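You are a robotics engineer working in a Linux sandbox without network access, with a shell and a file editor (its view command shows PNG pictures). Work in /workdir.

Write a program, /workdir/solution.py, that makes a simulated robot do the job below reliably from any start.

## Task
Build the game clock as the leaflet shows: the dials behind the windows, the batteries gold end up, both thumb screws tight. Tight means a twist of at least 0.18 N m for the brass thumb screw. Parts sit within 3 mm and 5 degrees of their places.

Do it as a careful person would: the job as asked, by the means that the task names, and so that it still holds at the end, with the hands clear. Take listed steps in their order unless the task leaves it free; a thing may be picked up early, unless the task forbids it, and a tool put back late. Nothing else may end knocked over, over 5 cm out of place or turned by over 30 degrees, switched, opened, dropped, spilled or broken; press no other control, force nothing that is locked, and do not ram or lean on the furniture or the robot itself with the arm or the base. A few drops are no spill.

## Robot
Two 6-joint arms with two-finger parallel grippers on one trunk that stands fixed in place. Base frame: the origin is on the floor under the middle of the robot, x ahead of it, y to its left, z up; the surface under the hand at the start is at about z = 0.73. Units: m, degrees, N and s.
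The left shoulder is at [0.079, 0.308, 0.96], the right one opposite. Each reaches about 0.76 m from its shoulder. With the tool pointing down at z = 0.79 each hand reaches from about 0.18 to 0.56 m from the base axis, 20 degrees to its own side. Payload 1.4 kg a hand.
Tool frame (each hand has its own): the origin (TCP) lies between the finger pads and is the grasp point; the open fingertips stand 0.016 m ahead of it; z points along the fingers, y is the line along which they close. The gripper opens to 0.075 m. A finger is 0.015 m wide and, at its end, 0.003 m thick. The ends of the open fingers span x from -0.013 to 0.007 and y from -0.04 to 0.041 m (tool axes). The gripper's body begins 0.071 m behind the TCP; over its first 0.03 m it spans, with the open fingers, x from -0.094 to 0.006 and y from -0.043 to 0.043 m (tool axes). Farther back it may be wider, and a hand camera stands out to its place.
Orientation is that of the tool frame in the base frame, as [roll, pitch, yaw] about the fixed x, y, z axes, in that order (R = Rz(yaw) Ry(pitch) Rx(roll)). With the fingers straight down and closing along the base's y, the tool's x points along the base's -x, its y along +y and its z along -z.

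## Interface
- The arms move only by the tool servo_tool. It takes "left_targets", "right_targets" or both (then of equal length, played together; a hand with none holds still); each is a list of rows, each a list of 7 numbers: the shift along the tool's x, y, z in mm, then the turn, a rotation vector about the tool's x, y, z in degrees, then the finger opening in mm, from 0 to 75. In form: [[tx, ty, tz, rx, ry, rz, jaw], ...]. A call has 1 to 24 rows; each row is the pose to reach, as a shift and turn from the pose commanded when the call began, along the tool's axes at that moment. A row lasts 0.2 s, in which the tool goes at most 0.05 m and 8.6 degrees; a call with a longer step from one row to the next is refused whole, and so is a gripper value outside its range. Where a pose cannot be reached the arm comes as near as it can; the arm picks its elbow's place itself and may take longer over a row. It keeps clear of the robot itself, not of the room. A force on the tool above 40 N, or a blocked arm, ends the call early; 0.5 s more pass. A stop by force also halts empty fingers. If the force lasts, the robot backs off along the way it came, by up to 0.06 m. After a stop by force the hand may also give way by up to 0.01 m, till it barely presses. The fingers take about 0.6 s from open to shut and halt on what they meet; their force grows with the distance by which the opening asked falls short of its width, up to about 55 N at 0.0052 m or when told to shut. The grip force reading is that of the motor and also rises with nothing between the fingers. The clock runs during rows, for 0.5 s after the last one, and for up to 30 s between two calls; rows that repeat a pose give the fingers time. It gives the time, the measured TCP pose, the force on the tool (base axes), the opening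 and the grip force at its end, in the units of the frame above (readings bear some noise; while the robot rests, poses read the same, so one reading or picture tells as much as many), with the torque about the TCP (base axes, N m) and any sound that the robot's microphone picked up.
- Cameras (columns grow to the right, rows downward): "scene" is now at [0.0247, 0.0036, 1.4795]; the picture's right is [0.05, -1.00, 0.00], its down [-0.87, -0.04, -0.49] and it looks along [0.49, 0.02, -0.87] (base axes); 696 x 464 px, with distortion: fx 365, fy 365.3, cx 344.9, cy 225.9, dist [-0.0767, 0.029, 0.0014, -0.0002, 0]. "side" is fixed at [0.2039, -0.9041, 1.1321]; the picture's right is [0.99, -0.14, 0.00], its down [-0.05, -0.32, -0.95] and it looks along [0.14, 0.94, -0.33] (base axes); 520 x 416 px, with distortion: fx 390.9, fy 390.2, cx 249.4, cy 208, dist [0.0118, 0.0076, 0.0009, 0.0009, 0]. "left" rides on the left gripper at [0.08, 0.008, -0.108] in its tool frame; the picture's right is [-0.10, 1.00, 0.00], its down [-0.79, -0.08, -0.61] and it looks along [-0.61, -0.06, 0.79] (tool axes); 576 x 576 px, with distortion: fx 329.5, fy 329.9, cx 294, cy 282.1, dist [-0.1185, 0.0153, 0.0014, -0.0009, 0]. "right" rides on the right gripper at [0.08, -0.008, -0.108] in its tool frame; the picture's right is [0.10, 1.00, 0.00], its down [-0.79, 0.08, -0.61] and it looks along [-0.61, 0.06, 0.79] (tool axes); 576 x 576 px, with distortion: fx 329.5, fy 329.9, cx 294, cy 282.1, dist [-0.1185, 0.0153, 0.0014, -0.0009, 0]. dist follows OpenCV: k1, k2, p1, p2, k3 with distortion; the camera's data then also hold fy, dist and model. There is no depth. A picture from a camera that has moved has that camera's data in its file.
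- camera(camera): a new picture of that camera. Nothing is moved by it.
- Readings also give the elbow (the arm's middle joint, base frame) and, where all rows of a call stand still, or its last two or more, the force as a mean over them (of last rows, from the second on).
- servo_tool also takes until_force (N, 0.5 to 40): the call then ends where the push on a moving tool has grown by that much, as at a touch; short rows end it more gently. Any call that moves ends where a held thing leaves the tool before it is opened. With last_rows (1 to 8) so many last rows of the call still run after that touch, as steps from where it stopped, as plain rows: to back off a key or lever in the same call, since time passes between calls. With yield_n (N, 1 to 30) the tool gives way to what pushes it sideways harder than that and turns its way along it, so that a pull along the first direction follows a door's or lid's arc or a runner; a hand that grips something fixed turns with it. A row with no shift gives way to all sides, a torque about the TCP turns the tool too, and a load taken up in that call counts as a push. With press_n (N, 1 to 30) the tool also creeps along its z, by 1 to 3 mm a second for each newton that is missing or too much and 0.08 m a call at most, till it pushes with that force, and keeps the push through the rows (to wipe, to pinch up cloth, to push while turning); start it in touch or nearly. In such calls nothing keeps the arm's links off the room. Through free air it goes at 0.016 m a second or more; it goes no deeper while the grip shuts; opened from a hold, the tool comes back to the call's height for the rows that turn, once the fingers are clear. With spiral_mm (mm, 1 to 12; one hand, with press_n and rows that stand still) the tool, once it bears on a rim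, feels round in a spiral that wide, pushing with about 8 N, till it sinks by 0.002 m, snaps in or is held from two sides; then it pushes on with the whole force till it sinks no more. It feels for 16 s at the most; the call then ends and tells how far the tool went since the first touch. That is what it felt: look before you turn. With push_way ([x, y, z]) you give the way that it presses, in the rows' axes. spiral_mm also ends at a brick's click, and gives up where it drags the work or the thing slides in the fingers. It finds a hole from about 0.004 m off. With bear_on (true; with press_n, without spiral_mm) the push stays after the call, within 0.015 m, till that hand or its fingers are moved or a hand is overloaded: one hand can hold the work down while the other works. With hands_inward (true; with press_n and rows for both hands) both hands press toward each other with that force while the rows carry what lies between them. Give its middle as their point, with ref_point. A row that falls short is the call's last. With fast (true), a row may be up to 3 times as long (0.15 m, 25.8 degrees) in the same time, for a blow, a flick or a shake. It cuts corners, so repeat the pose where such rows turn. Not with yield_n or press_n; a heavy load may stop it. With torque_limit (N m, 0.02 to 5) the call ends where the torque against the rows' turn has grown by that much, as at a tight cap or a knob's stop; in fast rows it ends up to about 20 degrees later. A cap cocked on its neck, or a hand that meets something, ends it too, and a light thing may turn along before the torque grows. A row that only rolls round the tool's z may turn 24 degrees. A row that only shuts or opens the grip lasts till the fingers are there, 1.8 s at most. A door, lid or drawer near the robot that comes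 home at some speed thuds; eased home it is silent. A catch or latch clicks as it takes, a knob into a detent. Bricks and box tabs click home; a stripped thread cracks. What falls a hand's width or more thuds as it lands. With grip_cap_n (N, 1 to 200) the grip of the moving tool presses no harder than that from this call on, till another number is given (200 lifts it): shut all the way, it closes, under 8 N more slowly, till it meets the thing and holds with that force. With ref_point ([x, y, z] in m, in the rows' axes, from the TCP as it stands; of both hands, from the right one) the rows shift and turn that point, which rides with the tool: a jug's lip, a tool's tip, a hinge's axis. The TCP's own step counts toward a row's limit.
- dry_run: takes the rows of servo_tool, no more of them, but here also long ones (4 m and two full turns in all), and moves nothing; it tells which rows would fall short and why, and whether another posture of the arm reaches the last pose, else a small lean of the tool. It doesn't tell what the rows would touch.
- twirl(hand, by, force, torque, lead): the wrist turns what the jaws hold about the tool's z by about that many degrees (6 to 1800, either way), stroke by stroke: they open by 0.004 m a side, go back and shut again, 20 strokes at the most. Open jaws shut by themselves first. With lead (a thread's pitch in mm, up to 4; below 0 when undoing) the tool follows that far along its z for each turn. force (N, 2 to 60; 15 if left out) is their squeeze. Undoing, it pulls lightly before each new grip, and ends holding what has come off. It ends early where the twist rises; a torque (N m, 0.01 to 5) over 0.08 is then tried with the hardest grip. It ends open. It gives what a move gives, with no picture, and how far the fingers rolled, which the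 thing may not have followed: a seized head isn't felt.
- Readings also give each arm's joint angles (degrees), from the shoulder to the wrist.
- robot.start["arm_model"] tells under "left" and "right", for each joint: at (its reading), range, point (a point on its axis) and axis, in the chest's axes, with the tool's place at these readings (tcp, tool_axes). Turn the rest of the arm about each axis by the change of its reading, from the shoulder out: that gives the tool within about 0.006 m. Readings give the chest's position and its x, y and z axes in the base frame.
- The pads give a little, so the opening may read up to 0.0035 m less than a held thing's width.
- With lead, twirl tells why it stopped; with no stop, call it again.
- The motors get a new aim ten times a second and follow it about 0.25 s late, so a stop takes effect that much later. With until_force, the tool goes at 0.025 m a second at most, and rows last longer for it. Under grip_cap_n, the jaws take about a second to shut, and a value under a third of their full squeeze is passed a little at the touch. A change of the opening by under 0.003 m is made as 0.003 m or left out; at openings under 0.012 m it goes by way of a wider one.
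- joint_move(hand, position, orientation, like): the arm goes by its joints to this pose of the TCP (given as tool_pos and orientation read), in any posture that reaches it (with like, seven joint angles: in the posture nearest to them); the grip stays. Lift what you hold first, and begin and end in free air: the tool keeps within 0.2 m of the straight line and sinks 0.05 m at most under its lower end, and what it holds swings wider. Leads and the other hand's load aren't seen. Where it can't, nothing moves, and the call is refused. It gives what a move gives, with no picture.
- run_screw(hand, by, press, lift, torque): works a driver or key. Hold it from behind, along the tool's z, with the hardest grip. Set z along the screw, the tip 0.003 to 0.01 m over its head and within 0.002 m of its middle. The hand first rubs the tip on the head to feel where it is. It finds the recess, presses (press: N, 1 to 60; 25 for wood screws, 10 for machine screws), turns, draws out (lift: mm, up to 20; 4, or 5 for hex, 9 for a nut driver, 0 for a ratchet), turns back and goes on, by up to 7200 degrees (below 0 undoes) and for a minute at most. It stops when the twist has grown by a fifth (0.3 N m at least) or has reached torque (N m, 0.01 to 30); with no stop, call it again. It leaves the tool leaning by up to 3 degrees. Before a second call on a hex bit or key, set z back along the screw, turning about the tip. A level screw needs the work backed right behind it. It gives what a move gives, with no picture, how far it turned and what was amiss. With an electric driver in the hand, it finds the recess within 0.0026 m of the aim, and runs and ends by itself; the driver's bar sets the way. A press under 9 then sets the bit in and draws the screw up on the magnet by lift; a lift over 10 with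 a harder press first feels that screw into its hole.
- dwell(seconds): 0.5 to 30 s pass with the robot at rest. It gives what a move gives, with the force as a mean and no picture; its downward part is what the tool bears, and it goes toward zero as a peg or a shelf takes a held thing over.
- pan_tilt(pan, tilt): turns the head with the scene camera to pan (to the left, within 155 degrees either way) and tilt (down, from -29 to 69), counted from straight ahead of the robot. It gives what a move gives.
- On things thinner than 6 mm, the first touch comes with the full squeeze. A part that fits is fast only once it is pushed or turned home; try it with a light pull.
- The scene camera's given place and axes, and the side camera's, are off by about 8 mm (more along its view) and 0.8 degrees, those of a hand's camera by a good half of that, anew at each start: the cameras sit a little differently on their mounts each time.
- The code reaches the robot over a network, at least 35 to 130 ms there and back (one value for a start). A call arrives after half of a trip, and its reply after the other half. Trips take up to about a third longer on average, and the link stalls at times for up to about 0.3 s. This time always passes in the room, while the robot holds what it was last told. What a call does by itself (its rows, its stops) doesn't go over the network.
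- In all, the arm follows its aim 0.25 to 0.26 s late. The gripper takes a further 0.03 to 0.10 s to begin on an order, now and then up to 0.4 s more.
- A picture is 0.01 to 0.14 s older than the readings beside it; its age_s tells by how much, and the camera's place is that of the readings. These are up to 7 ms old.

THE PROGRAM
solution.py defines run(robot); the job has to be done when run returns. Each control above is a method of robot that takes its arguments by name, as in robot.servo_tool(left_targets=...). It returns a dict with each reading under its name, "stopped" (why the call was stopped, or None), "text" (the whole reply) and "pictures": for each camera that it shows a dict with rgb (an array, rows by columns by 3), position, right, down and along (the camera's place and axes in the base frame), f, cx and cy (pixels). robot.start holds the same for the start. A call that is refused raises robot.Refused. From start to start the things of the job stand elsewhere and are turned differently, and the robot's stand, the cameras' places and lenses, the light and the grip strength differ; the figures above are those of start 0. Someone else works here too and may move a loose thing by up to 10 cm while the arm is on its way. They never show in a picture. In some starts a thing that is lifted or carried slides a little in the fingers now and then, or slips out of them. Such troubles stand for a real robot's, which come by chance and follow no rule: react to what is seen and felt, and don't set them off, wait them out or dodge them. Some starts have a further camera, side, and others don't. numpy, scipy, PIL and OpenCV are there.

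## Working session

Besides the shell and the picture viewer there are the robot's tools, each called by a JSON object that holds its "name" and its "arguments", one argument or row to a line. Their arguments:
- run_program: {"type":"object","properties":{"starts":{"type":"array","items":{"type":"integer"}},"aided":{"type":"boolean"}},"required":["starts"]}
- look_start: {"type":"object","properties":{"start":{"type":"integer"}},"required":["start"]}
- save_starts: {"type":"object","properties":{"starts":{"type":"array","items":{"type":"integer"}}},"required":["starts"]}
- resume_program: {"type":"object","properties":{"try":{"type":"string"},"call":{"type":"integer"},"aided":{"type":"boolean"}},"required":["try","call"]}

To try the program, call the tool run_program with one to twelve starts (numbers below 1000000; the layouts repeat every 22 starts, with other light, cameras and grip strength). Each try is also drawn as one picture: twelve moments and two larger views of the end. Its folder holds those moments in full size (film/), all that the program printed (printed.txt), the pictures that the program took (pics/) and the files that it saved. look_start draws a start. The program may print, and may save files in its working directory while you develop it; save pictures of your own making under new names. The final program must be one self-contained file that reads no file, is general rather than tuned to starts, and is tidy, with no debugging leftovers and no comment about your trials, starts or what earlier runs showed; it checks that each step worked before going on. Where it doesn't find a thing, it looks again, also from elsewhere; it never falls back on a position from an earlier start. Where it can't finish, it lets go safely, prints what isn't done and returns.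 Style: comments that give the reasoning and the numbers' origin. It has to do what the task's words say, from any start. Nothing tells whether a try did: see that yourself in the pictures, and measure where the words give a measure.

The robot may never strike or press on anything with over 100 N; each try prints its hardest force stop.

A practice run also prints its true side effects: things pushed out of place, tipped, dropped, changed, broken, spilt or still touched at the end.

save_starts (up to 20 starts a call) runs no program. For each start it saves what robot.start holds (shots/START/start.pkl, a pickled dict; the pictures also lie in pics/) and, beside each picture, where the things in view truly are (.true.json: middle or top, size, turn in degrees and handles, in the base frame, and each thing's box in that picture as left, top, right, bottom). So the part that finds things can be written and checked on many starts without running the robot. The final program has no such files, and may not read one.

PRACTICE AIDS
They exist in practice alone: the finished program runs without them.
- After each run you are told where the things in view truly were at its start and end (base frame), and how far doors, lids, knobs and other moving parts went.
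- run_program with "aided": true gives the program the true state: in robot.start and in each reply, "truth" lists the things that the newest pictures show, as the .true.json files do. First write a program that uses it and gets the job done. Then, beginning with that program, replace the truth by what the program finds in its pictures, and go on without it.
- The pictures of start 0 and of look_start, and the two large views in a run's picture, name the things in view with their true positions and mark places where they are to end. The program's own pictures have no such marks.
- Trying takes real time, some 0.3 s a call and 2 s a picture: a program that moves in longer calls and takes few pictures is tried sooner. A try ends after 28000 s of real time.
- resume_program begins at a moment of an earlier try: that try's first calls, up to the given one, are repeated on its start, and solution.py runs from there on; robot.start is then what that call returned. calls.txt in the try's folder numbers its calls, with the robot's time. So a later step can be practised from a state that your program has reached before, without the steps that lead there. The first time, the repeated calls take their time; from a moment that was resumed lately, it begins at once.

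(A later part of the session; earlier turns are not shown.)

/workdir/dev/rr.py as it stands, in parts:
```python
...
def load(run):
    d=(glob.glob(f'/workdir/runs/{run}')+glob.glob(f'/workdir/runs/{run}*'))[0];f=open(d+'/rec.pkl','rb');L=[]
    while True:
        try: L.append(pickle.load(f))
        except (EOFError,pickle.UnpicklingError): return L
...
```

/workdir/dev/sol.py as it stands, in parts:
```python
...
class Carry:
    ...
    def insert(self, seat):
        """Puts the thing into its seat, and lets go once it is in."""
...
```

```bash
cd /workdir; cat src/75_planning.py; cat src/70_grips.py
```

```text
# ------------------------------------------------------------------------------- planning
# Costs are sums of small numbers, 1 for a mild drawback; what can't be done costs infinity.

RISE = 0.04  # how far the hand comes straight down on a part, and lifts it
STROKE_GAP = 10 * MM  # how much wider than a screw's head the fingers go back round it
FETCH = 14  # seconds from choosing a grip until the fingers shut, as a rule
STOPOVER = 4  # the cost of putting a part down to grip it anew
# The upright hand round the head of a screw that stands in the case, every 15 degrees of roll.
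TWIRLS = pose(about(Z, np.arange(24) * 15 * DEG) @ FLANGE[:3, :3], 0.137 * Z)
# The hand with its fingertips at the origin: leaning every way by up to 40 degrees, at every roll.
SHOVES = np.array([pose(about(Z, way) @ about(Y, lean) @ about(Z, roll) @ FLANGE[:3, :3]) @ pose(p=-16 * MM * Z)
                   for way, lean, roll in grid(range(0, 360, 45), (0, 12, 26, 40), range(0, 360, 30)) * DEG])


def cheapest(costs):
    return np.unravel_index(np.argmin(costs), costs.shape)


class Move:
    """One carrying of a thing: the hand, its grip, and the thing's poses as they suit that grip.

    end: the number of the goal that it goes to, or None for a stopover.
    """

    def __init__(self, hand, grips, grip, start, goal, end):
        self.hand, self.grip, self.start, self.goal, self.end = hand, grip, start, goal, end
        self.tool, self.width = grips.tool[grip], grips.width[grip]
        self.approach, self.opening = grips.approach[grip], grips.opening[grip]


class Planner:
    """Chooses hands, grips and places. Its tables of costs run over (pose, hand, grip)."""

    def __init__(self, world, hands):
        self.world, self.hands = world, hands
        self.grips = {kind: Grips(kind) for kind in PINCHES}
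        self.seats = seats(self.grips)

    def strain(self, tools, low=0, high=RISE):
        """The cost of each hand's posture (last axis) on the straight way up from tool poses."""
        ends = np.array([shifted(tools, np.multiply.outer(rise, Z)) for rise in (low, high)])
        costs = []
        for hand in self.hands:
            q = solve(hand.arm.base, ends) - hand.arm.errors[0]
            spare = room(q).min(0)
            cost = 1.5 * np.clip(1 - spare / (20 * DEG), 0, 1) ** 2
            cost += np.clip(np.abs(q[0, ..., 4]) / (40 * DEG) - 1, 0, 2)
            costs.append(np.where(spare > 4 * DEG, cost, np.inf))
        # The wrist has to stay off the slab that the arms stand on.
        wrist = apply(ends[0], inv(FLANGE)[:3, 3])
        slab = np.where((wrist[..., 0] < 0.21) & (wrist[..., 2] < 0.96), np.inf, 0)
        return np.stack(costs, -1) + slab[..., None]

    def stances(self, tools, width, scene, low=0, high=RISE, cost=0, usable=workable):
        """The costs of tools (pose, grip) that are open so wide, among the things of a scene."""
        low, width, cost = (np.broadcast_to(a, tools.shape[:2]) for a in (low, width, cost))
        cost = cost + 3 * np.abs(tools[..., 2, 1])
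        costs = np.full((*tools.shape[:2], 2), np.inf)
        some = usable(tools) & np.isfinite(cost)
        costs[some] = cost[some, None] + self.strain(tools[some], low[some], high)
        for hand, table in zip(self.hands, np.moveaxis(costs, -1, 0)):
            for share in (0, 0.5, 1):
                some = np.isfinite(table)
                if some.any():
                    rise = low[some] + share * (high - low[some])
                    q = hand.arm.angles(shifted(tools[some], np.outer(rise, Z)))
                    clear = hand.clearance(q, width[some], scene=scene, cap=0.012, alone=True)
                    table[some] += np.where(clear > 3 * MM, 0.7 * (1 - clear / 0.012) ** 2, np.inf)
        return np.swapaxes(costs, 1, 2)

    def picks(self, thing, T, ghosts=(), gone=()):
        """The poses that are like T, and the costs of the grips on a thing that lies so.

        ghosts: (shape, pose) of what will be there by then. gone: things that will not.
        """
        world, grips, poses = self.world, self.grips[thing.kind], alike(thing.kind, T)
        tools = poses[:, None] @ grips.approach
        # A grip that has failed twice is given up, if the thing can be shoved instead.
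        tried = sum(norm((tools - failure) * (1, 1, 1, 10)).sum(-1) < 0.8 for failure in thing.failures)
        cost = np.where((tried > 1) & (thing.kind not in ("case", "pane")), np.inf, 3.0 * tried)
        inside = [(t.shape, T @ t.local) for t in world.children(thing)]
        costs = self.stances(tools, grips.opening, world.obstacles(thing, *gone) + inside + list(ghosts), cost=cost)
        if thing.kind == "pane" and thing.parent:
            # The holder needs room to turn with the pane.
            v, g = np.nonzero(np.isfinite(costs).any(1) & (grips.opening > grips.width + WIDE + MM))
            turned = tools[v, g] @ inv(poses[v] @ grips.tool[g]) @ thing.parent.pose()
            points = self.outline("pane holder", turned)
            scene = world.obstacles(thing.parent, *gone) + list(ghosts)
            tight = nearest(points, np.zeros(points.shape[1]), scene, 0.01) < 3 * MM
            costs[v[tight], :, g[tight]] += 20
        return poses, costs

    def holding(self, thing):
        """The same for a thing that is in a hand: only the grip that it has is possible."""
        grips = self.grips[thing.kind]
        off = gap(inv(thing.local), grips.tool)
        costs = np.full((1, 2, len(off)), np.inf)
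        costs[0, self.world.arms.index(thing.parent),
              np.argmin(norm(off[:, :3]) + 0.05 * norm(off[:, 3:]) + 1e-4 * grips.cost)] = 0
        return thing.pose()[None], costs

    def puts(self, thing, seat, T):
        """The same for a seat, with the case at pose T."""
        grips, poses = self.grips[seat.kind], T @ seat.poses
        scene = self.world.obstacles(self.world.case, thing)
        costs = self.stances(poses[:, None] @ grips.tool, grips.width + NARROW, scene,
                             seat.drop, seat.over, seat.cost)
        for move in seat.failures:
            costs[:, self.hands.index(move.hand), move.grip] += 0.7
            costs[move.end, self.hands.index(move.hand)] += 0.7
        return poses, costs

    def places(self, yaws):
        """Poses on a 2 cm grid on the table, where it is known and within reach."""
        ground, every = self.world.ground, np.s_[::2, ::2]
        fine = (ground.inside > 0.02) & (ground.apart > 0) & (ground.reach < 0.56) & (ground.reach > 0.18)
        spots = pose(p=ground.points.reshape(*ground.SIZE, 3)[every][fine[every]])
        return (spots[:, None] @ pose(about(Z, np.arange(yaws) * 2 * np.pi / yaws))).reshape(-1, 4, 4)

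    def outline(self, kind, poses):
        """Points about 10 mm apart along the edges of the box round a kind, and along its floor."""
        shape = SHAPES[kind]
        ticks = [np.linspace(a, b, int((b - a) / 0.012) + 2) for a, b in zip(shape.low, shape.high)]
        edges = [grid(*[t if j == k else t[[0, -1]] for j, t in enumerate(ticks)]) for k in range(3)]
        return apply(poses, np.vstack(edges + [grid(ticks[0], shape.middle[1:2], shape.low[2:])]))

    def elbow_room(self, kind, poses, scene, cap):
        """How far a kind at these poses stays from other things, the unknown and the table's edge."""
        ground, points = self.world.ground, self.outline(kind, poses)
        known = np.minimum(ground.at(ground.inside, points) + 0.01, ground.at(ground.apart, points) + 0.02)
        return np.minimum(known.min(1), nearest(points, np.zeros(points.shape[1]), scene, cap))

    def stopovers(self, thing, scene):
        """Poses on the table in which a thing could be left: the poses, rough costs of the
        grips there, and a fee for each."""
        kind, grips, found = thing.kind, self.grips[thing.kind], []
        for n, rest in enumerate(RESTING[kind]):
            upright = kind in ROUND and abs(rest[2, 2]) > 0.99
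            places = self.world.rng.permutation(self.places(1 if upright else 12))[:1500]
            free = self.elbow_room(kind, places @ rest, scene, 0.05)
            order = np.argsort(-free, kind="stable")[:120 if n else 400]
            order = order[free[order] > 0.015]
            tools = alike(kind, rest)[:, None] @ grips.tool
            some = workable(tools)
            widths = np.broadcast_to(grips.opening, some.shape)[some]
            some[some] = (apply(tools[some], hand_points(widths))[..., 2] - HAND_RADII).min(1) > 0
            costs = np.full((len(grips.tool), len(order), 2), np.inf)
            np.minimum.at(costs, np.nonzero(some)[1], self.strain(places[order] @ tools[some][:, None]))
            found.append((places[order] @ rest, np.moveaxis(costs, 0, -1),
                          STOPOVER + (n > 0) + 30 * (0.05 - free[order])))
        return map(np.concatenate, zip(*found))

    def plan(self, thing, goals, puts, ghosts=(), aside=False):
        """The cost of bringing a thing to one of the goals, and the next Move on that way.

        aside: that move has to be to a stopover, clear of the ghosts (things still to come).
        """
        grips = self.grips[thing.kind]
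        starts, picks = self.holding(thing) if thing.root() else self.picks(thing, thing.ahead(FETCH))
        take, onward = picks.min(0) + grips.cost, puts.min(0)

        def move(goals, puts, final):
            end, h, g = cheapest(take + puts)
            return Move(self.hands[h], grips, g, starts[picks[:, h, g].argmin()], goals[end], end if final else None)

        best = np.inf if aside else (take + onward).min(), move(goals, puts, True)
        # The pane could not be taken up again from the table.
        if best[0] < STOPOVER + 2 or thing.kind == "pane" and not aside:
            return best
        poses, rough, fees = self.stopovers(thing, self.world.obstacles(thing) + list(ghosts))
        if not len(poses):
            return best
        # What the rest of the way costs with each grip, and from each stopover.
        for _ in range(3):
            rest = fees + (rough + grips.cost + onward).min((1, 2))
            onward = np.minimum(onward, (rough + rest[:, None, None]).min(0))
        total = (take + rough).min((1, 2)) + rest
        for i in np.argsort(total)[:12]:
            if total[i] < best[0] - 0.5:
                stops, there = self.picks(thing, poses[i], ghosts)
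                cost = (take + there).min() + fees[i] + (there + grips.cost + onward).min()
                if cost < best[0]:
                    best = cost, move(stops, there, False)
        return best

    def topple(self, thing):
        """The like for a rocker on its side, which no grip can lay flat. It is let go leaning
        50 degrees, and falls by itself from 33 degrees on."""
        grips, scene = self.grips["rocker"], self.world.obstacles(thing)
        starts, picks = self.holding(thing) if thing.root() else self.picks(thing, thing.pose())
        take = picks.min(0) + grips.cost
        places = self.world.rng.permutation(self.places(12))[:1500]
        places = places[np.argsort(-self.elbow_room("rocker", places, scene, 0.06), kind="stable")[:60]]
        goals = np.concatenate([alike("rocker", T @ shifted(resting("rocker", (40, 0)), 4 * MM * Z)) for T in places])
        costs = take + self.stances(goals[:, None] @ grips.tool, grips.width + NARROW, scene, 3 * MM,
                                    cost=take.min(0), usable=lambda tools: tools[..., 2, 2] < -0.5)
        end, h, g = cheapest(costs)
        return costs.min(), Move(self.hands[h], grips, g, starts[picks[:, h, g].argmin()], goals[end], None)

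    def stuck(self, thing, gone=()):
        """Whether a part lies so that no grip can get at it. The pane can't be helped then."""
        return not (thing.root() or thing.kind == "pane" or
                    np.isfinite(self.picks(thing, thing.pose(), gone=gone)[1]).any())

    def shove(self, thing, gone=()):
        """How shut fingertips best push a stuck part out into the open, by 3, 6 or 9 cm: the
        hand and the tool's first and last pose. None if there is no way."""
        T, middle, scene = thing.pose(), thing.middle(), self.world.obstacles(thing)
        body, best = apply(T, thing.shape.body), (np.inf, None)
        for way in about(Z, np.arange(24) * 15 * DEG) @ X:
            # The tips come down 12 mm behind the part, to 4.5 mm above what it lies on.
            tip = np.r_[middle[:2], body[:, 2].min() + 4.5 * MM] + way * ((body - middle) @ way).min()
            tools = shifted(SHOVES, (tip + np.outer(np.arange(-12, 90, 10) * MM, way))[:, None])
            costs = self.stances(tools[:1], 0, self.world.obstacles(), cost=2 + 2 * SHOVES[:, 2, 2])[0]
            path = shifted(T, np.outer(np.arange(10) * 0.01, way))
            free = self.elbow_room(thing.kind, path, scene, 0.03)
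            for n in (3, 6, 9):
                if costs.min() > best[0] or np.isinf(costs.min()) or free[:n + 1].min() < min(free[0], 5 * MM) - 2 * MM:
                    break
                there = self.stances(tools[n - 1:n + 2], 0, scene, cost=np.where(np.isinf(costs.min(0)), np.inf, 0))
                costs = np.maximum(costs, there.max(0))
                take = (self.picks(thing, path[n], gone=gone)[1] + self.grips[thing.kind].cost).min()
                total = costs.min() + min(take, 10) + 100 * (0.03 - free[n]) + 0.1 * n
                if total < best[0]:
                    h, g = cheapest(costs)
                    best = total, (self.hands[h], tools[0, g], tools[n + 1, g])
        return best[1]

    def twirls(self, sites, seat):
        """The cost of turning a screw with the case at these sites, as (site, roll, hand); the
        wrist needs 30 degrees to either side of that roll."""
        costs = self.strain(sites[:, None] @ pose(p=seat.local[:3, 3] * (1, 1, 0)) @ TWIRLS, -0.01, 0.03)
        return np.max([np.roll(costs, k, 1) for k in range(-2, 3)], 0)

    def stroke(self, screw):
        """The best way to turn a screw that stands in the case: the hand, its grip, and the
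        screw's poses (in the case) from the beginning of a stroke to its end."""
        grips, case = self.grips["screw"], self.world.case
        poses = pose(about(Z, -np.arange(24) * 15 * DEG), screw.local[:3, 3])
        costs = self.stances(case.pose() @ poses[:, None] @ grips.tool, grips.width + STROKE_GAP,
                             self.world.obstacles(screw), -3 * MM, 0.025, 3 * grips.cost)
        costs += (angle_between(grips.tool[:, :3, 2], -Z) / (20 * DEG)) ** 2
        # From 30 to 150 degrees a stroke; short strokes take long.
        lengths = range(3, 12)
        runs = np.array([np.mean([np.roll(costs, -k, 0) for k in range(n)], 0) + 10 / (n - 1) for n in lengths])
        n, first, h, g = cheapest(runs)
        if not np.isfinite(runs.min()):
            raise Trouble("no hand can get at a screw to turn it", case)
        return self.hands[h], grips.tool[g], np.roll(poses, -first, 0)[:lengths[n]]

    def site(self, case, todo, loose):
        """Where the case is best put for the seats still to do, of which the first must be
        possible there. Returns that pose and the loose parts in the way; None if it stays."""
        world, ground = self.world, self.world.ground
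        sites = np.concatenate([case.pose()[None], self.places(24)])
        cost = sum(np.minimum(self.twirls(sites, seat).min((1, 2)), 12) for seat in self.seats[-2:])
        order = np.r_[0, 1 + np.argsort(cost[1:] + world.rng.uniform(0, 6, len(sites) - 1))[:4000]]
        sites, cost = sites[order], cost[order]
        fixed = world.obstacles(case, *[t for t in loose if t.kind != "pane"])
        fee = np.where(self.elbow_room("case", sites, fixed, 0.02) > 0.012, 2.0, np.inf)
        points = self.outline("case", sites)
        cost += 20 * np.maximum(0.1 - ground.at(ground.free, points).min(1), 0)
        # A part close beside the case is hard to get at, and one closer still has to go first.
        apart = np.array([nearest(points, np.zeros(points.shape[1]), [(t.shape, t.pose())], 0.15) for t in loose])
        fee += np.where(apart < 0.02, STOPOVER + 1, np.maximum(1.5 - 25 * apart, 0)).sum(0)
        fee[0] = 0
        order = np.r_[0, 1 + np.argsort((cost + fee)[1:] + world.rng.uniform(0, 4, len(sites) - 1))[:250]]
        sites, cost, apart = sites[order], (cost + fee)[order], apart[:, order]

        order = [seat.kind for seat in todo]

        def take(thing, ghosts=(), gone=()):
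            return (self.picks(thing, thing.pose(), ghosts, gone)[1].min(0) + self.grips[thing.kind].cost).T

        def in_turn(thing, ghosts=()):
            """The costs of a part's grips once the parts before it are gone."""
            before = [t for t in loose if t.kind in order[:order.index(thing.kind)]]
            return take(thing, ghosts, [case] + before)

        def way(there, takes, detour, g=slice(None)):
            return np.minimum((there + takes[g]).min((-1, -2)), there.min((-1, -2)) + takes.min() + detour)

        def effort(takes, sites=slice(None)):
            total = 0
            for n, (seat, g, there) in enumerate(works):
                ways = [way(there[sites], takes[t], np.inf if t.kind == "pane" else STOPOVER + 3, g)
                        for t in takes if t.kind == seat.kind]
                # What can't be done here takes another move of the case, but not once that is shut.
                total += np.minimum(np.mean(ways or [0], 0), 1000 if not n else 14 if seat in self.seats[:7] else 40)
            return total

        works = []
        for seat in todo:
            some = np.arange(len(seat.poses)) % (1 + (seat.kind in ROUND)) == 0
            v, g = np.nonzero(np.isfinite(seat.cost) & some[:, None])
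            tools = sites[:, None] @ seat.poses[v] @ self.grips[seat.kind].tool[g]
            works.append((seat, g, self.strain(tools, seat.drop[v, g], seat.over) + seat.cost[v, g, None]))
        takes = {thing: in_turn(thing) for thing in loose if thing.kind in order}
        cost[1:] += way(self.strain(sites[1:, None] @ self.grips["case"].tool), take(case), STOPOVER + 3)
        # The best few are checked with the case standing there, in the way of the fingers.
        best, hopes = (np.inf, 0, []), cost + effort(takes)
        for i in np.argsort(hopes)[:10]:
            if hopes[i] >= best[0]:
                break
            near = {t: d[i] for t, d in zip(loose, apart) if d[i] < 0.15 and t in takes}
            # The case may come to stand 8 mm nearer to a part than planned.
            ghosts = {t: shifted(sites[i], 8 * MM * bool(i) * unit((t.middle() - sites[i, :3, 3]) * (1, 1, 0)))
                      for t in near}
            barred = {t: in_turn(t, [(case.shape, ghosts[t])]) for t in near}
            blockers = [t for t in near if i and (near[t] < 0.02 or barred[t].min() > take(t).min() + STOPOVER + 1)]
            total = cost[i] + effort(takes | {t: barred[t] for t in near if t not in blockers}, i)
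            total += sum(take(t).min() + (STOPOVER + 1) * (near[t] >= 0.02) for t in blockers)
            if total < best[0]:
                best = total, i, blockers
        self.dev = best[0], hopes.min(), hopes[0]  # DEV
        return (sites[best[1]], best[2]) if best[1] else None
# ------------------------------------------------------------------------ grips and seats

# Where each kind may be pinched: a point on it (mm), the line of closing, the width there (mm)
# and what speaks against that place. The later ones serve when a part has fallen over.
ROUGH = 5  # such a pinch is only good for fetching a part from a tight corner or from far out
PINCHES = {
    "case": [((0, 0, 86), X, 12, 0)] + [((0, y, z), Y, 6, z - 96) for y in (-33, 33) for z in (97, 99.5)],
    "pane": [((x, 0, 79), Y, 3, abs(x) / 100) for x in (-74, -40, 0, 40, 74)],
    "movement": [((0, 10, 70.5), X, 13.8, 0), ((0, 10, 70.5), Y, 9.8, 0.3), ((0, 0, 54), Y, 29.6, 1),
                 ((-22, 0, 54), Y, 29.6, 1), ((22, 0, 54), Y, 29.6, 1), ((0, 0, 32), X, 64, 2)],
    "battery": [((0, 0, 44), Y, 13.6, 0), ((0, 0, 25), Y, 13.6, 1)],
    "rocker": [((x, 0, z), line, width, abs(x) / 60) for x in (-36, -18, 18, 36)
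               for z, line, width in ((5, Y, 12.2), (4, Z, 8))],
    "top": [((0, 0, 19), Y, 13, 0), ((0, 0, 19), X, 34, 0.3)] + both(lambda s: [((s * 43, 0, 20.5), X, 16.2, ROUGH)]),
    "black plunger": [((0, 0, 34), Y, 23.8, 0), ((0, -10, 32.7), Z, 11.5, ROUGH)],
    "white plunger": [((0, 0, 34), Y, 23.8, 0), ((0, -10, 32.7), Z, 11.5, ROUGH)],
    "screw": [((0, 0, 26), Y, 23.6, 0), ((0, -12, 26), Z, 10, ROUGH)],
}
PAD = 12 * MM  # the point of the tool's z, 4 mm behind the fingertips, that goes to a pinch
WIDE, NARROW = 16 * MM, 7 * MM  # how much wider than the part the fingers come and leave


class Grips:
    """All grips of a kind: the tool's pose on the part, the width, and a cost; and the pose and
    the opening with which the tool comes to it.

    The pane often stands too far out for fingers that are square to it. Fingers that come
    askew turn it, with its light holder, as they shut; 30 degrees would be out of place.
    """

    def __init__(self, kind):
        rows = []
        skews = np.array([0, -11, 11, -22, 22] if kind == "pane" else [0]) * DEG
        for point, line, width, cost in PINCHES[kind]:
            point, width = np.array(point) * MM, width * MM
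            # A round part looks the same from the other side, so one side will do for it.
            for y in (line,) if kind in ROUND and line is Y else (line, -line):
                z = -Z if line is not Z else Y
                for tilt, back, skew in grid(np.arange(-18, 18) * 10 * DEG, np.array([0, 2.5]) * MM, skews):
                    T = pose(np.c_[np.cross(y, z), y, z] @ about(Y, tilt)) @ pose(p=-(PAD + back) * Z)
                    rows.append((shifted(T, point), width, cost + back / (5 * MM) + abs(skew) / (7 * DEG),
                                 pose(about(Z, skew), point) @ T, width + WIDE + 0.04 * abs(skew)))
        tool, width, cost, approach, opening = map(np.array, zip(*rows))
        free = np.min([nearest(apply(T, hand_points(w)), HAND_RADII, [(SHAPES[kind], np.eye(4))], 2 * MM)
                       for T, w in ((tool, width + NARROW), (approach, opening))], 0) > MM
        if kind in ROUND:
            # The camera, which sits about here in the tool, should see how it leans in the fingers.
            cost += 1.5 * (angle_between(tool[:, :3, :3] @ (0.08, 0, -0.12), Z) < END_ON)
        self.tool, self.width, self.cost, self.approach, self.opening = (
            a[free] for a in (tool, width, cost, approach, opening))


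def workable(tools):
    """Grips that can come and go straight up: closing about level, fingers not level."""
    return (np.abs(tools[..., 2, 1]) < 0.48) & (tools[..., 2, 2] < -0.3)


class Seat:
    """A part's place in the case, and heights of its foot on the way there (mm): inside, where
    it can only slide on down; mouth, where it meets the tight opening; over, clear of all."""

    def __init__(self, kind, x, y, z, inside, mouth, over):
        self.kind, self.local, self.thing = kind, pose(p=np.array([x, y, z]) * MM), None
        self.inside, self.mouth, self.over = ((height - z) * MM for height in (inside, mouth, over))
        self.poses = alike(kind, self.local)
        self.drop = self.cost = None
        self.failures = []  # the moves to it that went wrong
        self.twist = 0.0  # of a screw, as measured (N m)

    def misfit(self, case, thing):
        """How far a thing is from this seat: shift and turn in the case's axes."""
        return gap(self.local, like(self.kind, inv(case.pose()) @ thing.pose(), self.local))

    def holds(self, case, thing):
        """Whether a thing is seen to sit here. Pictures are good to about 3 mm, and a thing that
        is held up stands too high or leans. Little shows of one that sits deep."""
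        off = self.misfit(case, thing) / max(self.mouth / 0.025, 1)
        return thing.belief > 0 and norm(off[:2]) < 5 * MM and off[2] < 4 * MM and norm(off[3:]) < 5 * DEG

    def fill(self, world, thing):
        """Takes a thing as sitting here, until a picture shows it otherwise."""
        world.reset(thing, world.case.pose() @ self.local, spread((0.5, 0.5, 1), 0.7), world.case)
        thing.play, thing.belief, self.thing = world.doubt(thing, spread((3, 3, 5), 5)), 2, thing

    def prepare(self, grips, scene):
        """How far above the seat each grip has to let go, so that the fingers clear the scene."""
        tools = self.poses[:, None] @ grips.tool
        widths = np.broadcast_to(grips.width + NARROW, tools.shape[:2])
        self.drop = np.full(tools.shape[:2], np.inf)
        left = workable(tools) & (np.abs(tools[..., 2, 1]) < 0.01) & (grips.cost < ROUGH)
        for drop in np.linspace(0, self.inside, int(self.inside / (3 * MM)) + 2):
            points = apply(shifted(tools[left], drop * Z), hand_points(widths[left]))
            free = nearest(points, HAND_RADII, scene, 3 * MM) > 2 * MM
            self.drop[left] = np.where(free, drop, np.inf)
            left[left] = ~free
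        self.cost = self.drop / 0.03 + (angle_between(tools[..., :3, 2], -Z) / (45 * DEG)) ** 2


def seats(grips):
    """The leaflet's steps 2 to 6. Seen from the windows, -x is on the left."""
    steps = [Seat("pane", 0, -28, 12, 50, 104, 112),
             *both(lambda s: [Seat("movement", s * 43, -10, 16, 40, 74, 112)]),
             Seat("rocker", 0, 0, 92, 97.5, 102, 112),
             *both(lambda s: [Seat("battery", s * 43, 19.3, 46, 67, 74, 112)]),
             Seat("top", 0, 0, 98, 101, 104, 116),
             Seat("black plunger", -43, 0, 100, 108, 118.7, 134),
             Seat("white plunger", 43, 0, 100, 108, 118.7, 134),
             *both(lambda s: [Seat("screw", s * 95, 0, 101.5, 105, 110.4, 122)])]
    for i, seat in enumerate(steps):
        seat.prepare(grips[seat.kind], [(SHAPES["case"], np.eye(4))] + [(SHAPES[s.kind], s.local) for s in steps[:i]])
    return steps
```

```bash
cd /workdir/dev; grep -n -A9 "the top (part 7) | call 3[24]" ../runs/039_start137/log.txt | cut -c1-150; python vw.py 039_start137 85 86 87 90 91 92 2>&1 | grep "look\|top" | cut -c1-140
```

```text
184:== the top (part 7) | call 328 look 85 t 565 cpu 77
185-top right cost 10.4 None tilt 50/50 skew 0 t 89.5
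186-  look 0 True False [-0.3, -0.3, 0.4, -0.0, 0.0, -0.0]
187-  look 1 False False [-0.3, -0.3, 0.4, -0.0, 0.0, -0.0]
188-  look 2 False False [-0.3, -0.3, 0.4, -0.0, 0.0, -0.0]
189-Trouble: the top can't be made out from above it.
190:== the top (part 7) | call 343 look 89 t 590 cpu 79
191-top right cost 13.7 None tilt 50/50 skew 0 t 590.2
192-  look 0 True False [-0.1, -0.1, 0.1, -0.0, -0.0, -0.0]
193-  anchor [1.5, 0.2, 2.6, 0.0, 0.1, -0.0]
194-  look 1 False False [-0.1, -0.1, 0.1, -0.0, -0.0, -0.0]
195-  look 2 False False [-0.1, -0.1, 0.1, -0.0, -0.0, -0.0]
196-  miss [0.4, 0.2, 0.4, 0.0, 0.3, -0.1]
197-  width 0.0 of 16.2, 40 N
198-Trouble: the fingers did not close on the top as they should.
199-== the top (part 7) | call 358 look 93 t 611 cpu 81
131 looks
look 85
     top old sc 0.97 sup 0.97 ag 0.95 sp 0.00 sh 0.91 st 0.0/0.0 [-1.45 -0.62 -1.82  0.17  0.18  0.09]
look 86
     top old sc 0.53 sup 0.71 ag 0.93 sp 0.00 sh 0.93 st 0.0/0.0 [ 1.2  -5.43  2.75 -0.28  0.12  0.17]
     top old sc 0.48 sup 0.48 ag 0.92 sp 0.00 sh 0.95 st 0.0/0.0 [-0.58 -4.77  3.05 -0.12  0.15 -0.02]
look 87
     top old sc 0.49 sup 0.49 ag 0.79 sp 0.00 sh 0.91 st 0.0/0.0 [ 1.85 -3.02  0.27  0.15  0.2   0.1 ]
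     top old sc 0.47 sup 0.47 ag 0.79 sp 0.00 sh 0.91 st 0.0/0.0 [ 1.79 -3.12  0.25  0.14  0.2   0.11]
look 90
     top old sc -0.96 sup 0.01 ag -0.42 sp 0.69 sh 0.93 st 0.0/0.0 [ 0.16 -0.29  0.66 -0.09  0.03  0.06]
     top old sc -0.96 sup 0.01 ag -0.42 sp 0.69 sh 0.93 st 0.0/0.0 [ 0.16 -0.29  0.66 -0.09  0.03  0.06]
look 91
     top old sc 0.46 sup 0.46 ag 0.58 sp 0.00 sh 0.91 st 0.0/0.0 [ 2.08 -1.61 -0.68  0.26  0.12  0.19]
     top old sc 0.45 sup 0.45 ag 0.57 sp 0.00 sh 0.91 st 0.0/0.0 [ 2.1  -1.58 -0.67  0.27  0.11  0.19]
look 92
     top old sc 0.99 sup 0.99 ag 0.95 sp 0.00 sh 1.00 st 0.0/0.0 [-0.73 -4.43 -0.05  0.04  0.18  1.7 ]
```

View /workdir/v/a.png

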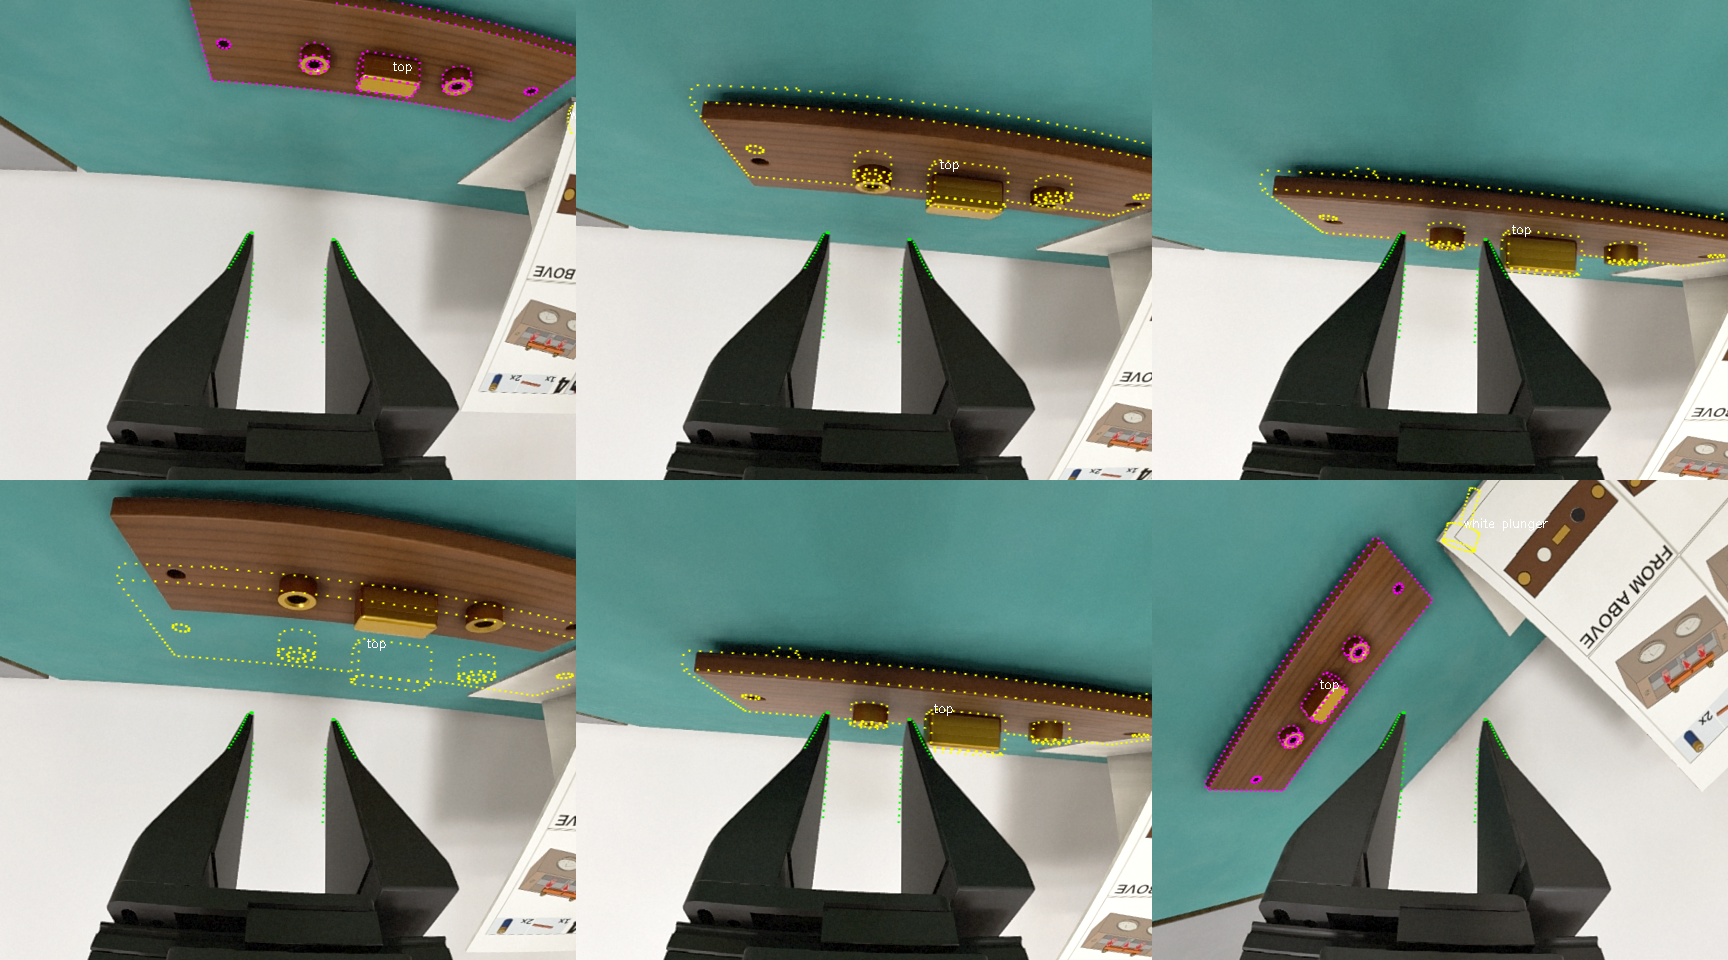

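```bash
cd /workdir/dev; cat ../src/45_arm.py; cat ../src/20_kinematics.py; cat > /tmp/q.py <<'E'
import sys; sys.path.insert(0,'/workdir/dev')
from rr import *
R=load(sys.argv[1]);n=-1;lo,hi=map(int,sys.argv[2:4])
np.set_printoptions(precision=1,suppress=True,linewidth=200)
for x in R:
    if x[0]=='look':
        n+=1
        if lo<=n<=hi: print('LOOK',n,x[1],np.array(x[2]['position'])*1000,np.round(x[2]['along'],3).tolist(),x[2].get('age_s'))
    elif lo-1<=n<hi:
        if x[0]=='read': r=x[1];s=sys.argv[4];print(' read',r['time_s'],np.array(r[s+'_tool_pos'])*1000,r[s+'_orientation'],r[s+'_joint angles'],r['stopped'],r['text'][:0])
        elif x[0]=='follow': print(' follow want',x[2]/DEG,'aim',x[3]/DEG,'got',x[5]/DEG)
E
python /tmp/q.py 039_start137 85 92 right
```

```text
# ------------------------------------------------------------------------ model of an arm

# A finger in the tool frame (mm), measured with the other hand's camera. At each z: the x of
# its slanted far edge and its thickness; the edge near the camera runs straight along z.
FINGER = np.array([(16, -6, 2.5), (0, -19, 4.5), (-12, -30, 7), (-35, -53, 14.5), (-46, -72, 19),
                   (-52, -94, 22), (-59, -94, 25)]) * MM
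FINGER_NEAR = 6.5 * MM


def finger(z):
    return (np.interp(-z, -FINGER[:, 0], FINGER[:, k]) for k in (1, 2))


class Arm:
    """Where an arm truly is, from its readings and from the errors found so far.

    The errors come in six groups of six. For each joint: a fixed offset, sag in proportion
    to the hand's lever, play that falls to the side of the last motion, and a drift that
    takes up the rest and is forgotten as the arm moves on. Then the small displacements of
    the arm's base and of the camera on its mount.
    """
    # The pitch and the lean of the wrist give the most: 2 to 3 degrees for 0.3 m of lever.
    USUAL = np.array([[0] * 6, (0, 0.35, -0.05, 1.9, 2.7, 0), (-0.15, -0.04, 0, -0.01, -0.03, -0.04)]
                     + [[0] * 6] * 3) * DEG
    DOUBT = np.r_[np.array([0.6, 0.5, 0.6, 2.8, 2, 2.2, 0.01, 0.15, 0.15, 0.6, 0.7, 1,
                            0.03, 0.03, 0.03, 0.04, 0.04, 0.04, 0.12, 0.12, 0.12, 0.2, 0.2, 0.2]) * DEG,
                  np.sqrt(np.diag(spread(1.5, 0.2))), np.sqrt(np.diag(spread((4, 4, 6.5), 0.4)))]

    def __init__(self, name, slot, start):
        self.name, self.slots = name, slice(slot, slot + 36)
        points = np.add(start["arm_model"][name]["point"], start["chest position"])
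        self.base = pose(p=np.round((*points[0, :2], points[1, 2]), 3))
        self.errors, self.side, self.q = self.prior()[0], np.zeros(6), None
        self.read(start)
        picture = start["pictures"][name]
        axes = Rotation.from_matrix(np.c_[picture["right"], picture["down"], picture["along"]])
        self.mount = inv(chain(self.base, self.q)[-1]) @ pose(axes.as_matrix(), picture["position"])
        self.lens, self.gauged = Lens(picture), []

    def prior(self):
        """The errors' mean and covariance at the start.

        The fingertips are read to some mm though the wrist is off by degrees. So the readings
        must count from a base that is set to make up for offsets and sag as well as it can,
        over the middle of the arm's range; its displacement follows from them.
        """
        tips = pose(FLANGE[:3, :3], self.base[:3, 3] + grid((0.3, 0.44), (-0.1, 0.1), (-0.17, -0.07)))
        q = solve(self.base, tips)
        J, at_tips = jacobian(chain(self.base, q)), np.array([adjoint(inv(tip))[:3] for tip in tips])
        misses = at_tips @ np.concatenate([J, J * self.lever(q)[:, None]], 2)
        mix = np.eye(36)
        mix[24:30, :12] = -np.linalg.lstsq(np.vstack(at_tips) @ adjoint(self.base), np.vstack(misses), rcond=None)[0]
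        return (mix @ self.USUAL.ravel()).reshape(6, 6), mix * self.DOUBT ** 2 @ mix.T

    def read(self, reply):
        """Takes the motors' angles from the tool's pose, which is given more finely than they."""
        R = Rotation.from_euler("xyz", reply[self.name + "_orientation"], degrees=True).as_matrix()
        q = solve(self.base, pose(R, reply[self.name + "_tool_pos"]))
        if np.isnan(q).any():
            mirror = -1 if self.name == "left" else 1
            q = (np.delete(reply[self.name + "_joint angles"], 2) - (0, 0, 90, 90, 90, 0)) * DEG
            q *= (mirror, 1, 1, 1, -mirror, -mirror)
        self.q, self.width = q, max(reply[self.name + "_width"], 0)

    def lever(self, q):
        frames = chain(self.base, q)
        return levers(frames, apply(frames[-1], (-0.04, 0, -0.1)), -Z / 0.3)

    def bend(self, q, side):
        offset, sag, play, drift = self.errors[:4]
        return offset + sag * self.lever(q) + play * side + drift

    def frames(self, q=None, side=0):
        """The true frames at these motor angles, or as the arm stands."""
        if q is None:
            q, side = self.q, self.side
        return chain(self.base @ nudge(self.errors[4]), q + self.bend(q, side))

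    def tool(self, q=None, side=0):
        return self.frames(q, side)[-1]

    def angles(self, tool, side=0):
        """The motor angles that bring the tool to these true poses."""
        q = solve(self.base @ nudge(self.errors[4]), tool)
        known = np.nan_to_num(q)
        return q - self.bend(known - self.errors[0], side)

    def eye(self):
        return self.mount @ nudge(self.errors[5])

    def camera(self):
        return self.tool() @ self.eye()

    def sway(self, camera=False):
        """The motion of the tool or the camera, in base axes, for each of the errors."""
        J = jacobian(self.frames())
        return np.hstack([J, J * self.lever(self.q), J * self.side, J, adjoint(self.base),
                          adjoint(self.camera()) * camera])

    def mask(self, width, margin):
        """The pixels that the hand covers; below the fingers' roots nothing is of use."""
        mask = np.zeros(self.lens.size[::-1], np.uint8)
        for side in (-1, 1):
            rings = [[(x, side * (width / 2 + y), z) for x in (far, FINGER_NEAR) for y in (0, thick)]
                     for z, far, thick in FINGER]
            rings = self.lens.project(apply(inv(self.eye()), np.array(rings))).round().astype(np.int32)
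            for pair in zip(rings, rings[1:]):
                hull = cv2.convexHull(np.vstack(pair))
                cv2.fillConvexPoly(mask, hull, 1)
                cv2.polylines(mask, [hull], True, 1, 2 * margin + 1)
        root = self.lens.project(apply(inv(self.eye()), (FINGER_NEAR, 0, FINGER[-1, 0])))
        mask[int(root[1]) - 15:] = mask[:3] = mask[:, :3] = mask[:, -3:] = 1
        return mask > 0

    def finger_marks(self, T):
        """The outline of the fingertips, as marks for View.align; T is the tool in the camera."""
        z = np.linspace(14, -10, 13) * MM
        far, thick = finger(z)
        points, across = [], []
        for side in (-1, 1):
            outer = np.c_[0 * z + FINGER_NEAR, side * (self.width / 2 + thick), z]
            inner = np.c_[far, 0 * z + side * self.width / 2, z]
            tip = np.array([FINGER_NEAR, side * (self.width / 2 + FINGER[0, 2] / 2), FINGER[0, 0]])
            lines = [(outer, side * Y), (tip + np.outer(np.linspace(-0.4, 0.4, 5), Y * MM), Z)]
            for line, outward in lines + [(inner, -side * Y)] * (self.width > 0.03):
                way = unit(np.cross(line - inv(T)[:3, 3], np.gradient(line, axis=0)))
                points.append(line)
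                across.append(way * np.sign(way @ outward)[:, None])
        points = np.vstack(points)
        step = PAINT_MIX[COLOURS.index("table")] - PAINT_MIX[COLOURS.index("dark")]
        return points, np.vstack(across), step + 0 * points, np.zeros(len(points), bool)
# ----------------------------------------------------------------------------- kinematics
# The chain of robot.start["arm_model"], restated with zero angles where the upper arm stands
# upright, the forearm level and the fingers point down.

UPPER_ARM, FOREARM, WRIST_DROP = 0.264, np.array([0.245, 0, 0.06]), 0.074
JOINTS = (((0, 0, 0), Z), ((0.02, 0, 0), Y), (UPPER_ARM * Z, Y), (FOREARM, Y),
          (-WRIST_DROP * Z, X), ((0, 0, 0), Z))
FLANGE = pose(np.diag([-1.0, 1, -1]), (-0.044, 0, -0.1663))
LOW = np.array([-148, -88, -88, -178, -88, -118]) * DEG
HIGH = np.array([173, 118, 85, -2, 88, 118]) * DEG


def chain(base, q):
    """The frames of the six joints and of the tool, for joint angles (..., 6)."""
    frames = [base]
    for j, (offset, axis) in enumerate(JOINTS):
        frames.append(frames[-1] @ pose(about(axis, q[..., j]), offset))
    return frames[1:] + [frames[-1] @ FLANGE]


def solve(base, tool):
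    """Joint angles (elbow up) for tool poses; NaN where the arm is too short."""
    wrist = inv(base) @ tool @ inv(FLANGE)
    p = wrist[..., :3, 3]
    q1 = np.arctan2(p[..., 1], p[..., 0])
    R = about(Z, -q1) @ wrist[..., :3, :3]
    pitch = np.arctan2(R[..., 0, 2], R[..., 2, 2])
    out = np.hypot(p[..., 0], p[..., 1]) - JOINTS[1][0][0] + WRIST_DROP * np.sin(pitch)
    up = p[..., 2] + WRIST_DROP * np.cos(pitch)
    fore = norm(FOREARM)
    cosine = (out ** 2 + up ** 2 - UPPER_ARM ** 2 - fore ** 2) / (2 * UPPER_ARM * fore)
    bend = np.arccos(np.where(np.abs(cosine) <= 1, cosine, np.nan))
    q2 = np.arctan2(out, up) - np.arctan2(fore * np.sin(bend), UPPER_ARM + fore * np.cos(bend))
    q3 = bend - np.arctan2(FOREARM[0], FOREARM[2])
    return np.stack([q1, q2, q3, pitch - q2 - q3, -np.arcsin(np.clip(R[..., 1, 2], -1, 1)),
                     np.arctan2(R[..., 1, 0], R[..., 1, 1])], -1)


def jacobian(frames):
    """Motion of the tool per joint, as (velocity of the base origin, spin) in base axes."""
    axes = np.stack([F[..., :3, :3] @ axis for F, (_, axis) in zip(frames, JOINTS)], -2)
    points = np.stack([F[..., :3, 3] for F in frames[:6]], -2)
    return np.swapaxes(np.concatenate([np.cross(points, axes), axes], -1), -1, -2)


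def levers(frames, point, force):
    """The torque on each joint of a force that acts at a point."""
    return np.einsum("...ij,...i->...j", jacobian(frames),
                     np.concatenate([np.broadcast_to(force, point.shape), np.cross(point, force)], -1))


def room(q):
    """How far the joints are from their limits; the elbow's limit is the stretched arm."""
    stretch = q[..., 2] + np.arctan2(FOREARM[0], FOREARM[2])
    least = np.minimum(np.minimum(q - LOW, HIGH - q).min(-1), stretch - 12 * DEG)
    return np.nan_to_num(least, nan=-1.0)
 read 569.8 [ 272.2 -357.5 1074.8] [179.8, 19.8, 164.7] [-15.3, -15.6, 0.0, 95.7, 80.2, 89.8, 0.0] None 
 follow want [ 45. -15.   5. -10.   0.   0.] aim [ 45.2 -15.7   4.6  -9.6   0.5   0.3] got [ 44.8 -15.1   5.  -10.1   0.   -0.2]
 read 570.6 [ 272.2 -357.5 1074.8] [179.8, 19.8, 164.7] [-15.3, -15.6, 0.0, 95.7, 80.2, 89.8, 0.0] None 
 read 571.8 [ 272.2 -357.5 1074.8] [179.8, 19.8, 164.7] [-15.3, -15.6, 0.0, 95.7, 80.2, 89.8, 0.0] None 
 read 576.7 [ 693.2 -196.3  860.9] [-175.3, 47.9, -175.1] [11.5, 59.1, 0.0, 53.9, 19.6, 99.5, 4.4] None 
 follow want [ 11.5  59.  -36.2 -69.5  -9.4  -4.9] aim [ 11.8  60.2 -36.7 -70.   -9.8  -5.3] got [ 11.5  59.1 -36.  -70.4  -9.6  -4.5]
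 read 577.5 [ 692.8 -195.2  860.2] [-175.4, 47.7, -175.4] [11.6, 59.3, 0.0, 53.7, 19.9, 99.7, 4.8] None 
LOOK 85 right [ 559.3 -205.   874.8] [0.994, 0.076, -0.084] 0.041
 read 579.7 [ 723.6 -190.9  782.9] [-175.7, 46.4, -175.5] [11.3, 80.2, 0.0, 29.1, 24.8, 99.1, 4.7] None 
 follow want [ 11.4  79.8 -61.2 -65.1  -9.3  -4.7] aim [ 11.1  81.  -61.8 -64.6  -8.8  -4.7] got [ 11.3  80.3 -61.2 -65.   -9.2  -4.7]
 read 580.5 [ 724.9 -190.7  783.1] [-175.8, 46.7, -175.5] [11.3, 80.6, 0.0, 28.4, 24.9, 99.1, 4.7] None 
LOOK 86 right [ 590.3 -200.8  798.2] [0.991, 0.079, -0.11] 0.035
 read 582.6 [ 721.9 -191.9  753.4] [-175.7, 45.9, -175.6] [11.2, 83.2, 0.0, 29.4, 22.0, 99.2, 4.8] None 
 follow want [ 11.2  82.3 -60.  -68.9  -9.2  -4.8] aim [ 11.   83.6 -59.5 -69.4  -9.2  -5.1] got [ 11.2  83.1 -60.4 -68.   -9.2  -4.8]
LOOK 87 right [ 589.3 -201.5  772.3] [0.99, 0.076, -0.116] 0.034
 read 585.3 [ 681.4 -199.4  812.1] [-175.6, 45.2, -175.5] [11.3, 61.3, 0.0, 59.6, 14.5, 99.2, 4.9] None 
 follow want [ 11.3  61.5 -33.1 -73.7  -9.2  -4.9] aim [ 11.3  60.3 -32.4 -74.5  -9.5  -5.2] got [ 11.3  61.3 -30.4 -75.5  -9.2  -4.8]
 read 589.4 [674.9 -93.6 865.8] [140.1, 17.3, 131.7] [13.8, 62.1, 0.0, 48.2, 27.1, 84.3, 58.0] None 
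 follow want [ 13.7  62.3 -42.1 -62.4   5.8 -58.1] aim [ 13.9  63.1 -41.4 -63.2   6.2 -58.4] got [ 13.8  62.1 -41.9 -62.8   5.6 -58. ]
 read 590.2 [674.9 -93.7 865.7] [140.1, 17.3, 131.7] [13.8, 62.1, 0.0, 48.2, 27.2, 84.3, 58.0] None 
LOOK 88 right [552.8 -69.5 917.3] [0.912, -0.192, -0.363] 0.035
 read 594.0 [ 689.7 -194.8  858.2] [-175.8, 47.1, -175.6] [11.6, 59.0, 0.0, 54.2, 20.3, 99.4, 5.0] None 
 follow want [ 11.5  59.3 -36.6 -69.1  -9.4  -4.9] aim [ 11.3  58.1 -35.9 -69.9  -9.8  -4.5] got [ 11.6  59.  -35.7 -69.8  -9.5  -5. ]
 read 594.8 [ 690.  -195.7  857.8] [-175.8, 47.0, -175.6] [11.5, 59.1, 0.0, 54.1, 20.3, 99.4, 4.9] None 
LOOK 89 right [ 556.9 -205.4  874.4] [0.992, 0.077, -0.096] 0.024
 read 597.0 [ 722.9 -191.1  787.1] [-175.2, 46.2, -175.4] [11.4, 80.3, 0.0, 27.8, 26.3, 99.7, 4.8] None 
 follow want [ 11.4  80.1 -61.7 -64.8  -9.3  -4.7] aim [ 11.1  80.9 -62.3 -64.3  -9.5  -4.3] got [ 11.4  80.2 -61.9 -63.8  -9.7  -4.8]
 read 597.8 [ 723.9 -190.9  784.3] [-175.2, 46.1, -175.4] [11.4, 81.6, 0.0, 25.7, 27.2, 99.7, 4.8] None 
LOOK 90 right [ 592.  -199.6  803.8] [0.992, 0.073, -0.106] 0.04
 read 600.0 [ 722.3 -191.5  752.9] [-175.5, 46.6, -175.4] [11.3, 81.9, 0.0, 32.5, 19.5, 99.3, 4.6] None 
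 follow want [ 11.3  82.6 -60.6 -68.5  -9.3  -4.7] aim [ 11.   83.4 -59.9 -69.3  -8.9  -4.4] got [ 11.3  82.  -57.7 -70.4  -9.4  -4.7]
LOOK 91 right [ 590.3 -201.   771.6] [0.992, 0.078, -0.099] 0.05
 read 601.5 [ 726.  -190.8  749.1] [-175.6, 46.8, -175.4] [11.3, 84.9, 0.0, 27.4, 21.4, 99.3, 4.6] None 
 follow want [ 11.3  84.1 -60.8 -69.7  -9.3  -4.7] aim [ 11.   85.2 -61.4 -69.2  -8.8  -4.5] got [ 11.3  84.9 -62.6 -68.6  -9.3  -4.6]
 read 602.7 [ 726.1 -190.8  747.8] [-175.8, 47.4, -175.5] [11.3, 83.8, 0.0, 30.4, 19.0, 99.2, 4.6] None 
 read 603.9 [ 726.2 -189.4  747.8] [-176.2, 47.3, -175.6] [11.3, 84.0, 0.0, 29.9, 19.3, 98.8, 4.7] None 
 read 606.4 [ 685.  -197.9  804.2] [-176.2, 46.2, -175.4] [11.2, 62.2, 0.0, 60.3, 11.9, 98.5, 4.6] None 
 follow want [ 11.4  62.1 -32.2 -76.7  -8.9  -4.8] aim [ 11.3  61.  -31.9 -77.1  -8.7  -4.7] got [ 11.2  62.2 -29.8 -78.1  -8.5  -4.6]
 read 610.5 [675.  -93.8 864.7] [140.0, 16.9, 131.6] [13.7, 62.3, 0.0, 48.0, 27.2, 84.1, 58.2] None 
 follow want [ 13.7  62.3 -42.1 -62.4   5.8 -58.1] aim [ 13.9  63.3 -41.8 -62.8   6.2 -58.4] got [ 13.7  62.3 -41.9 -62.9   6.  -58.2]
 read 611.3 [674.3 -93.7 863.6] [140.2, 16.9, 131.7] [13.8, 62.2, 0.0, 48.3, 27.1, 84.1, 58.2] None 
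LOOK 92 right [552.5 -69.1 915.9] [0.909, -0.192, -0.369] 0.042
```

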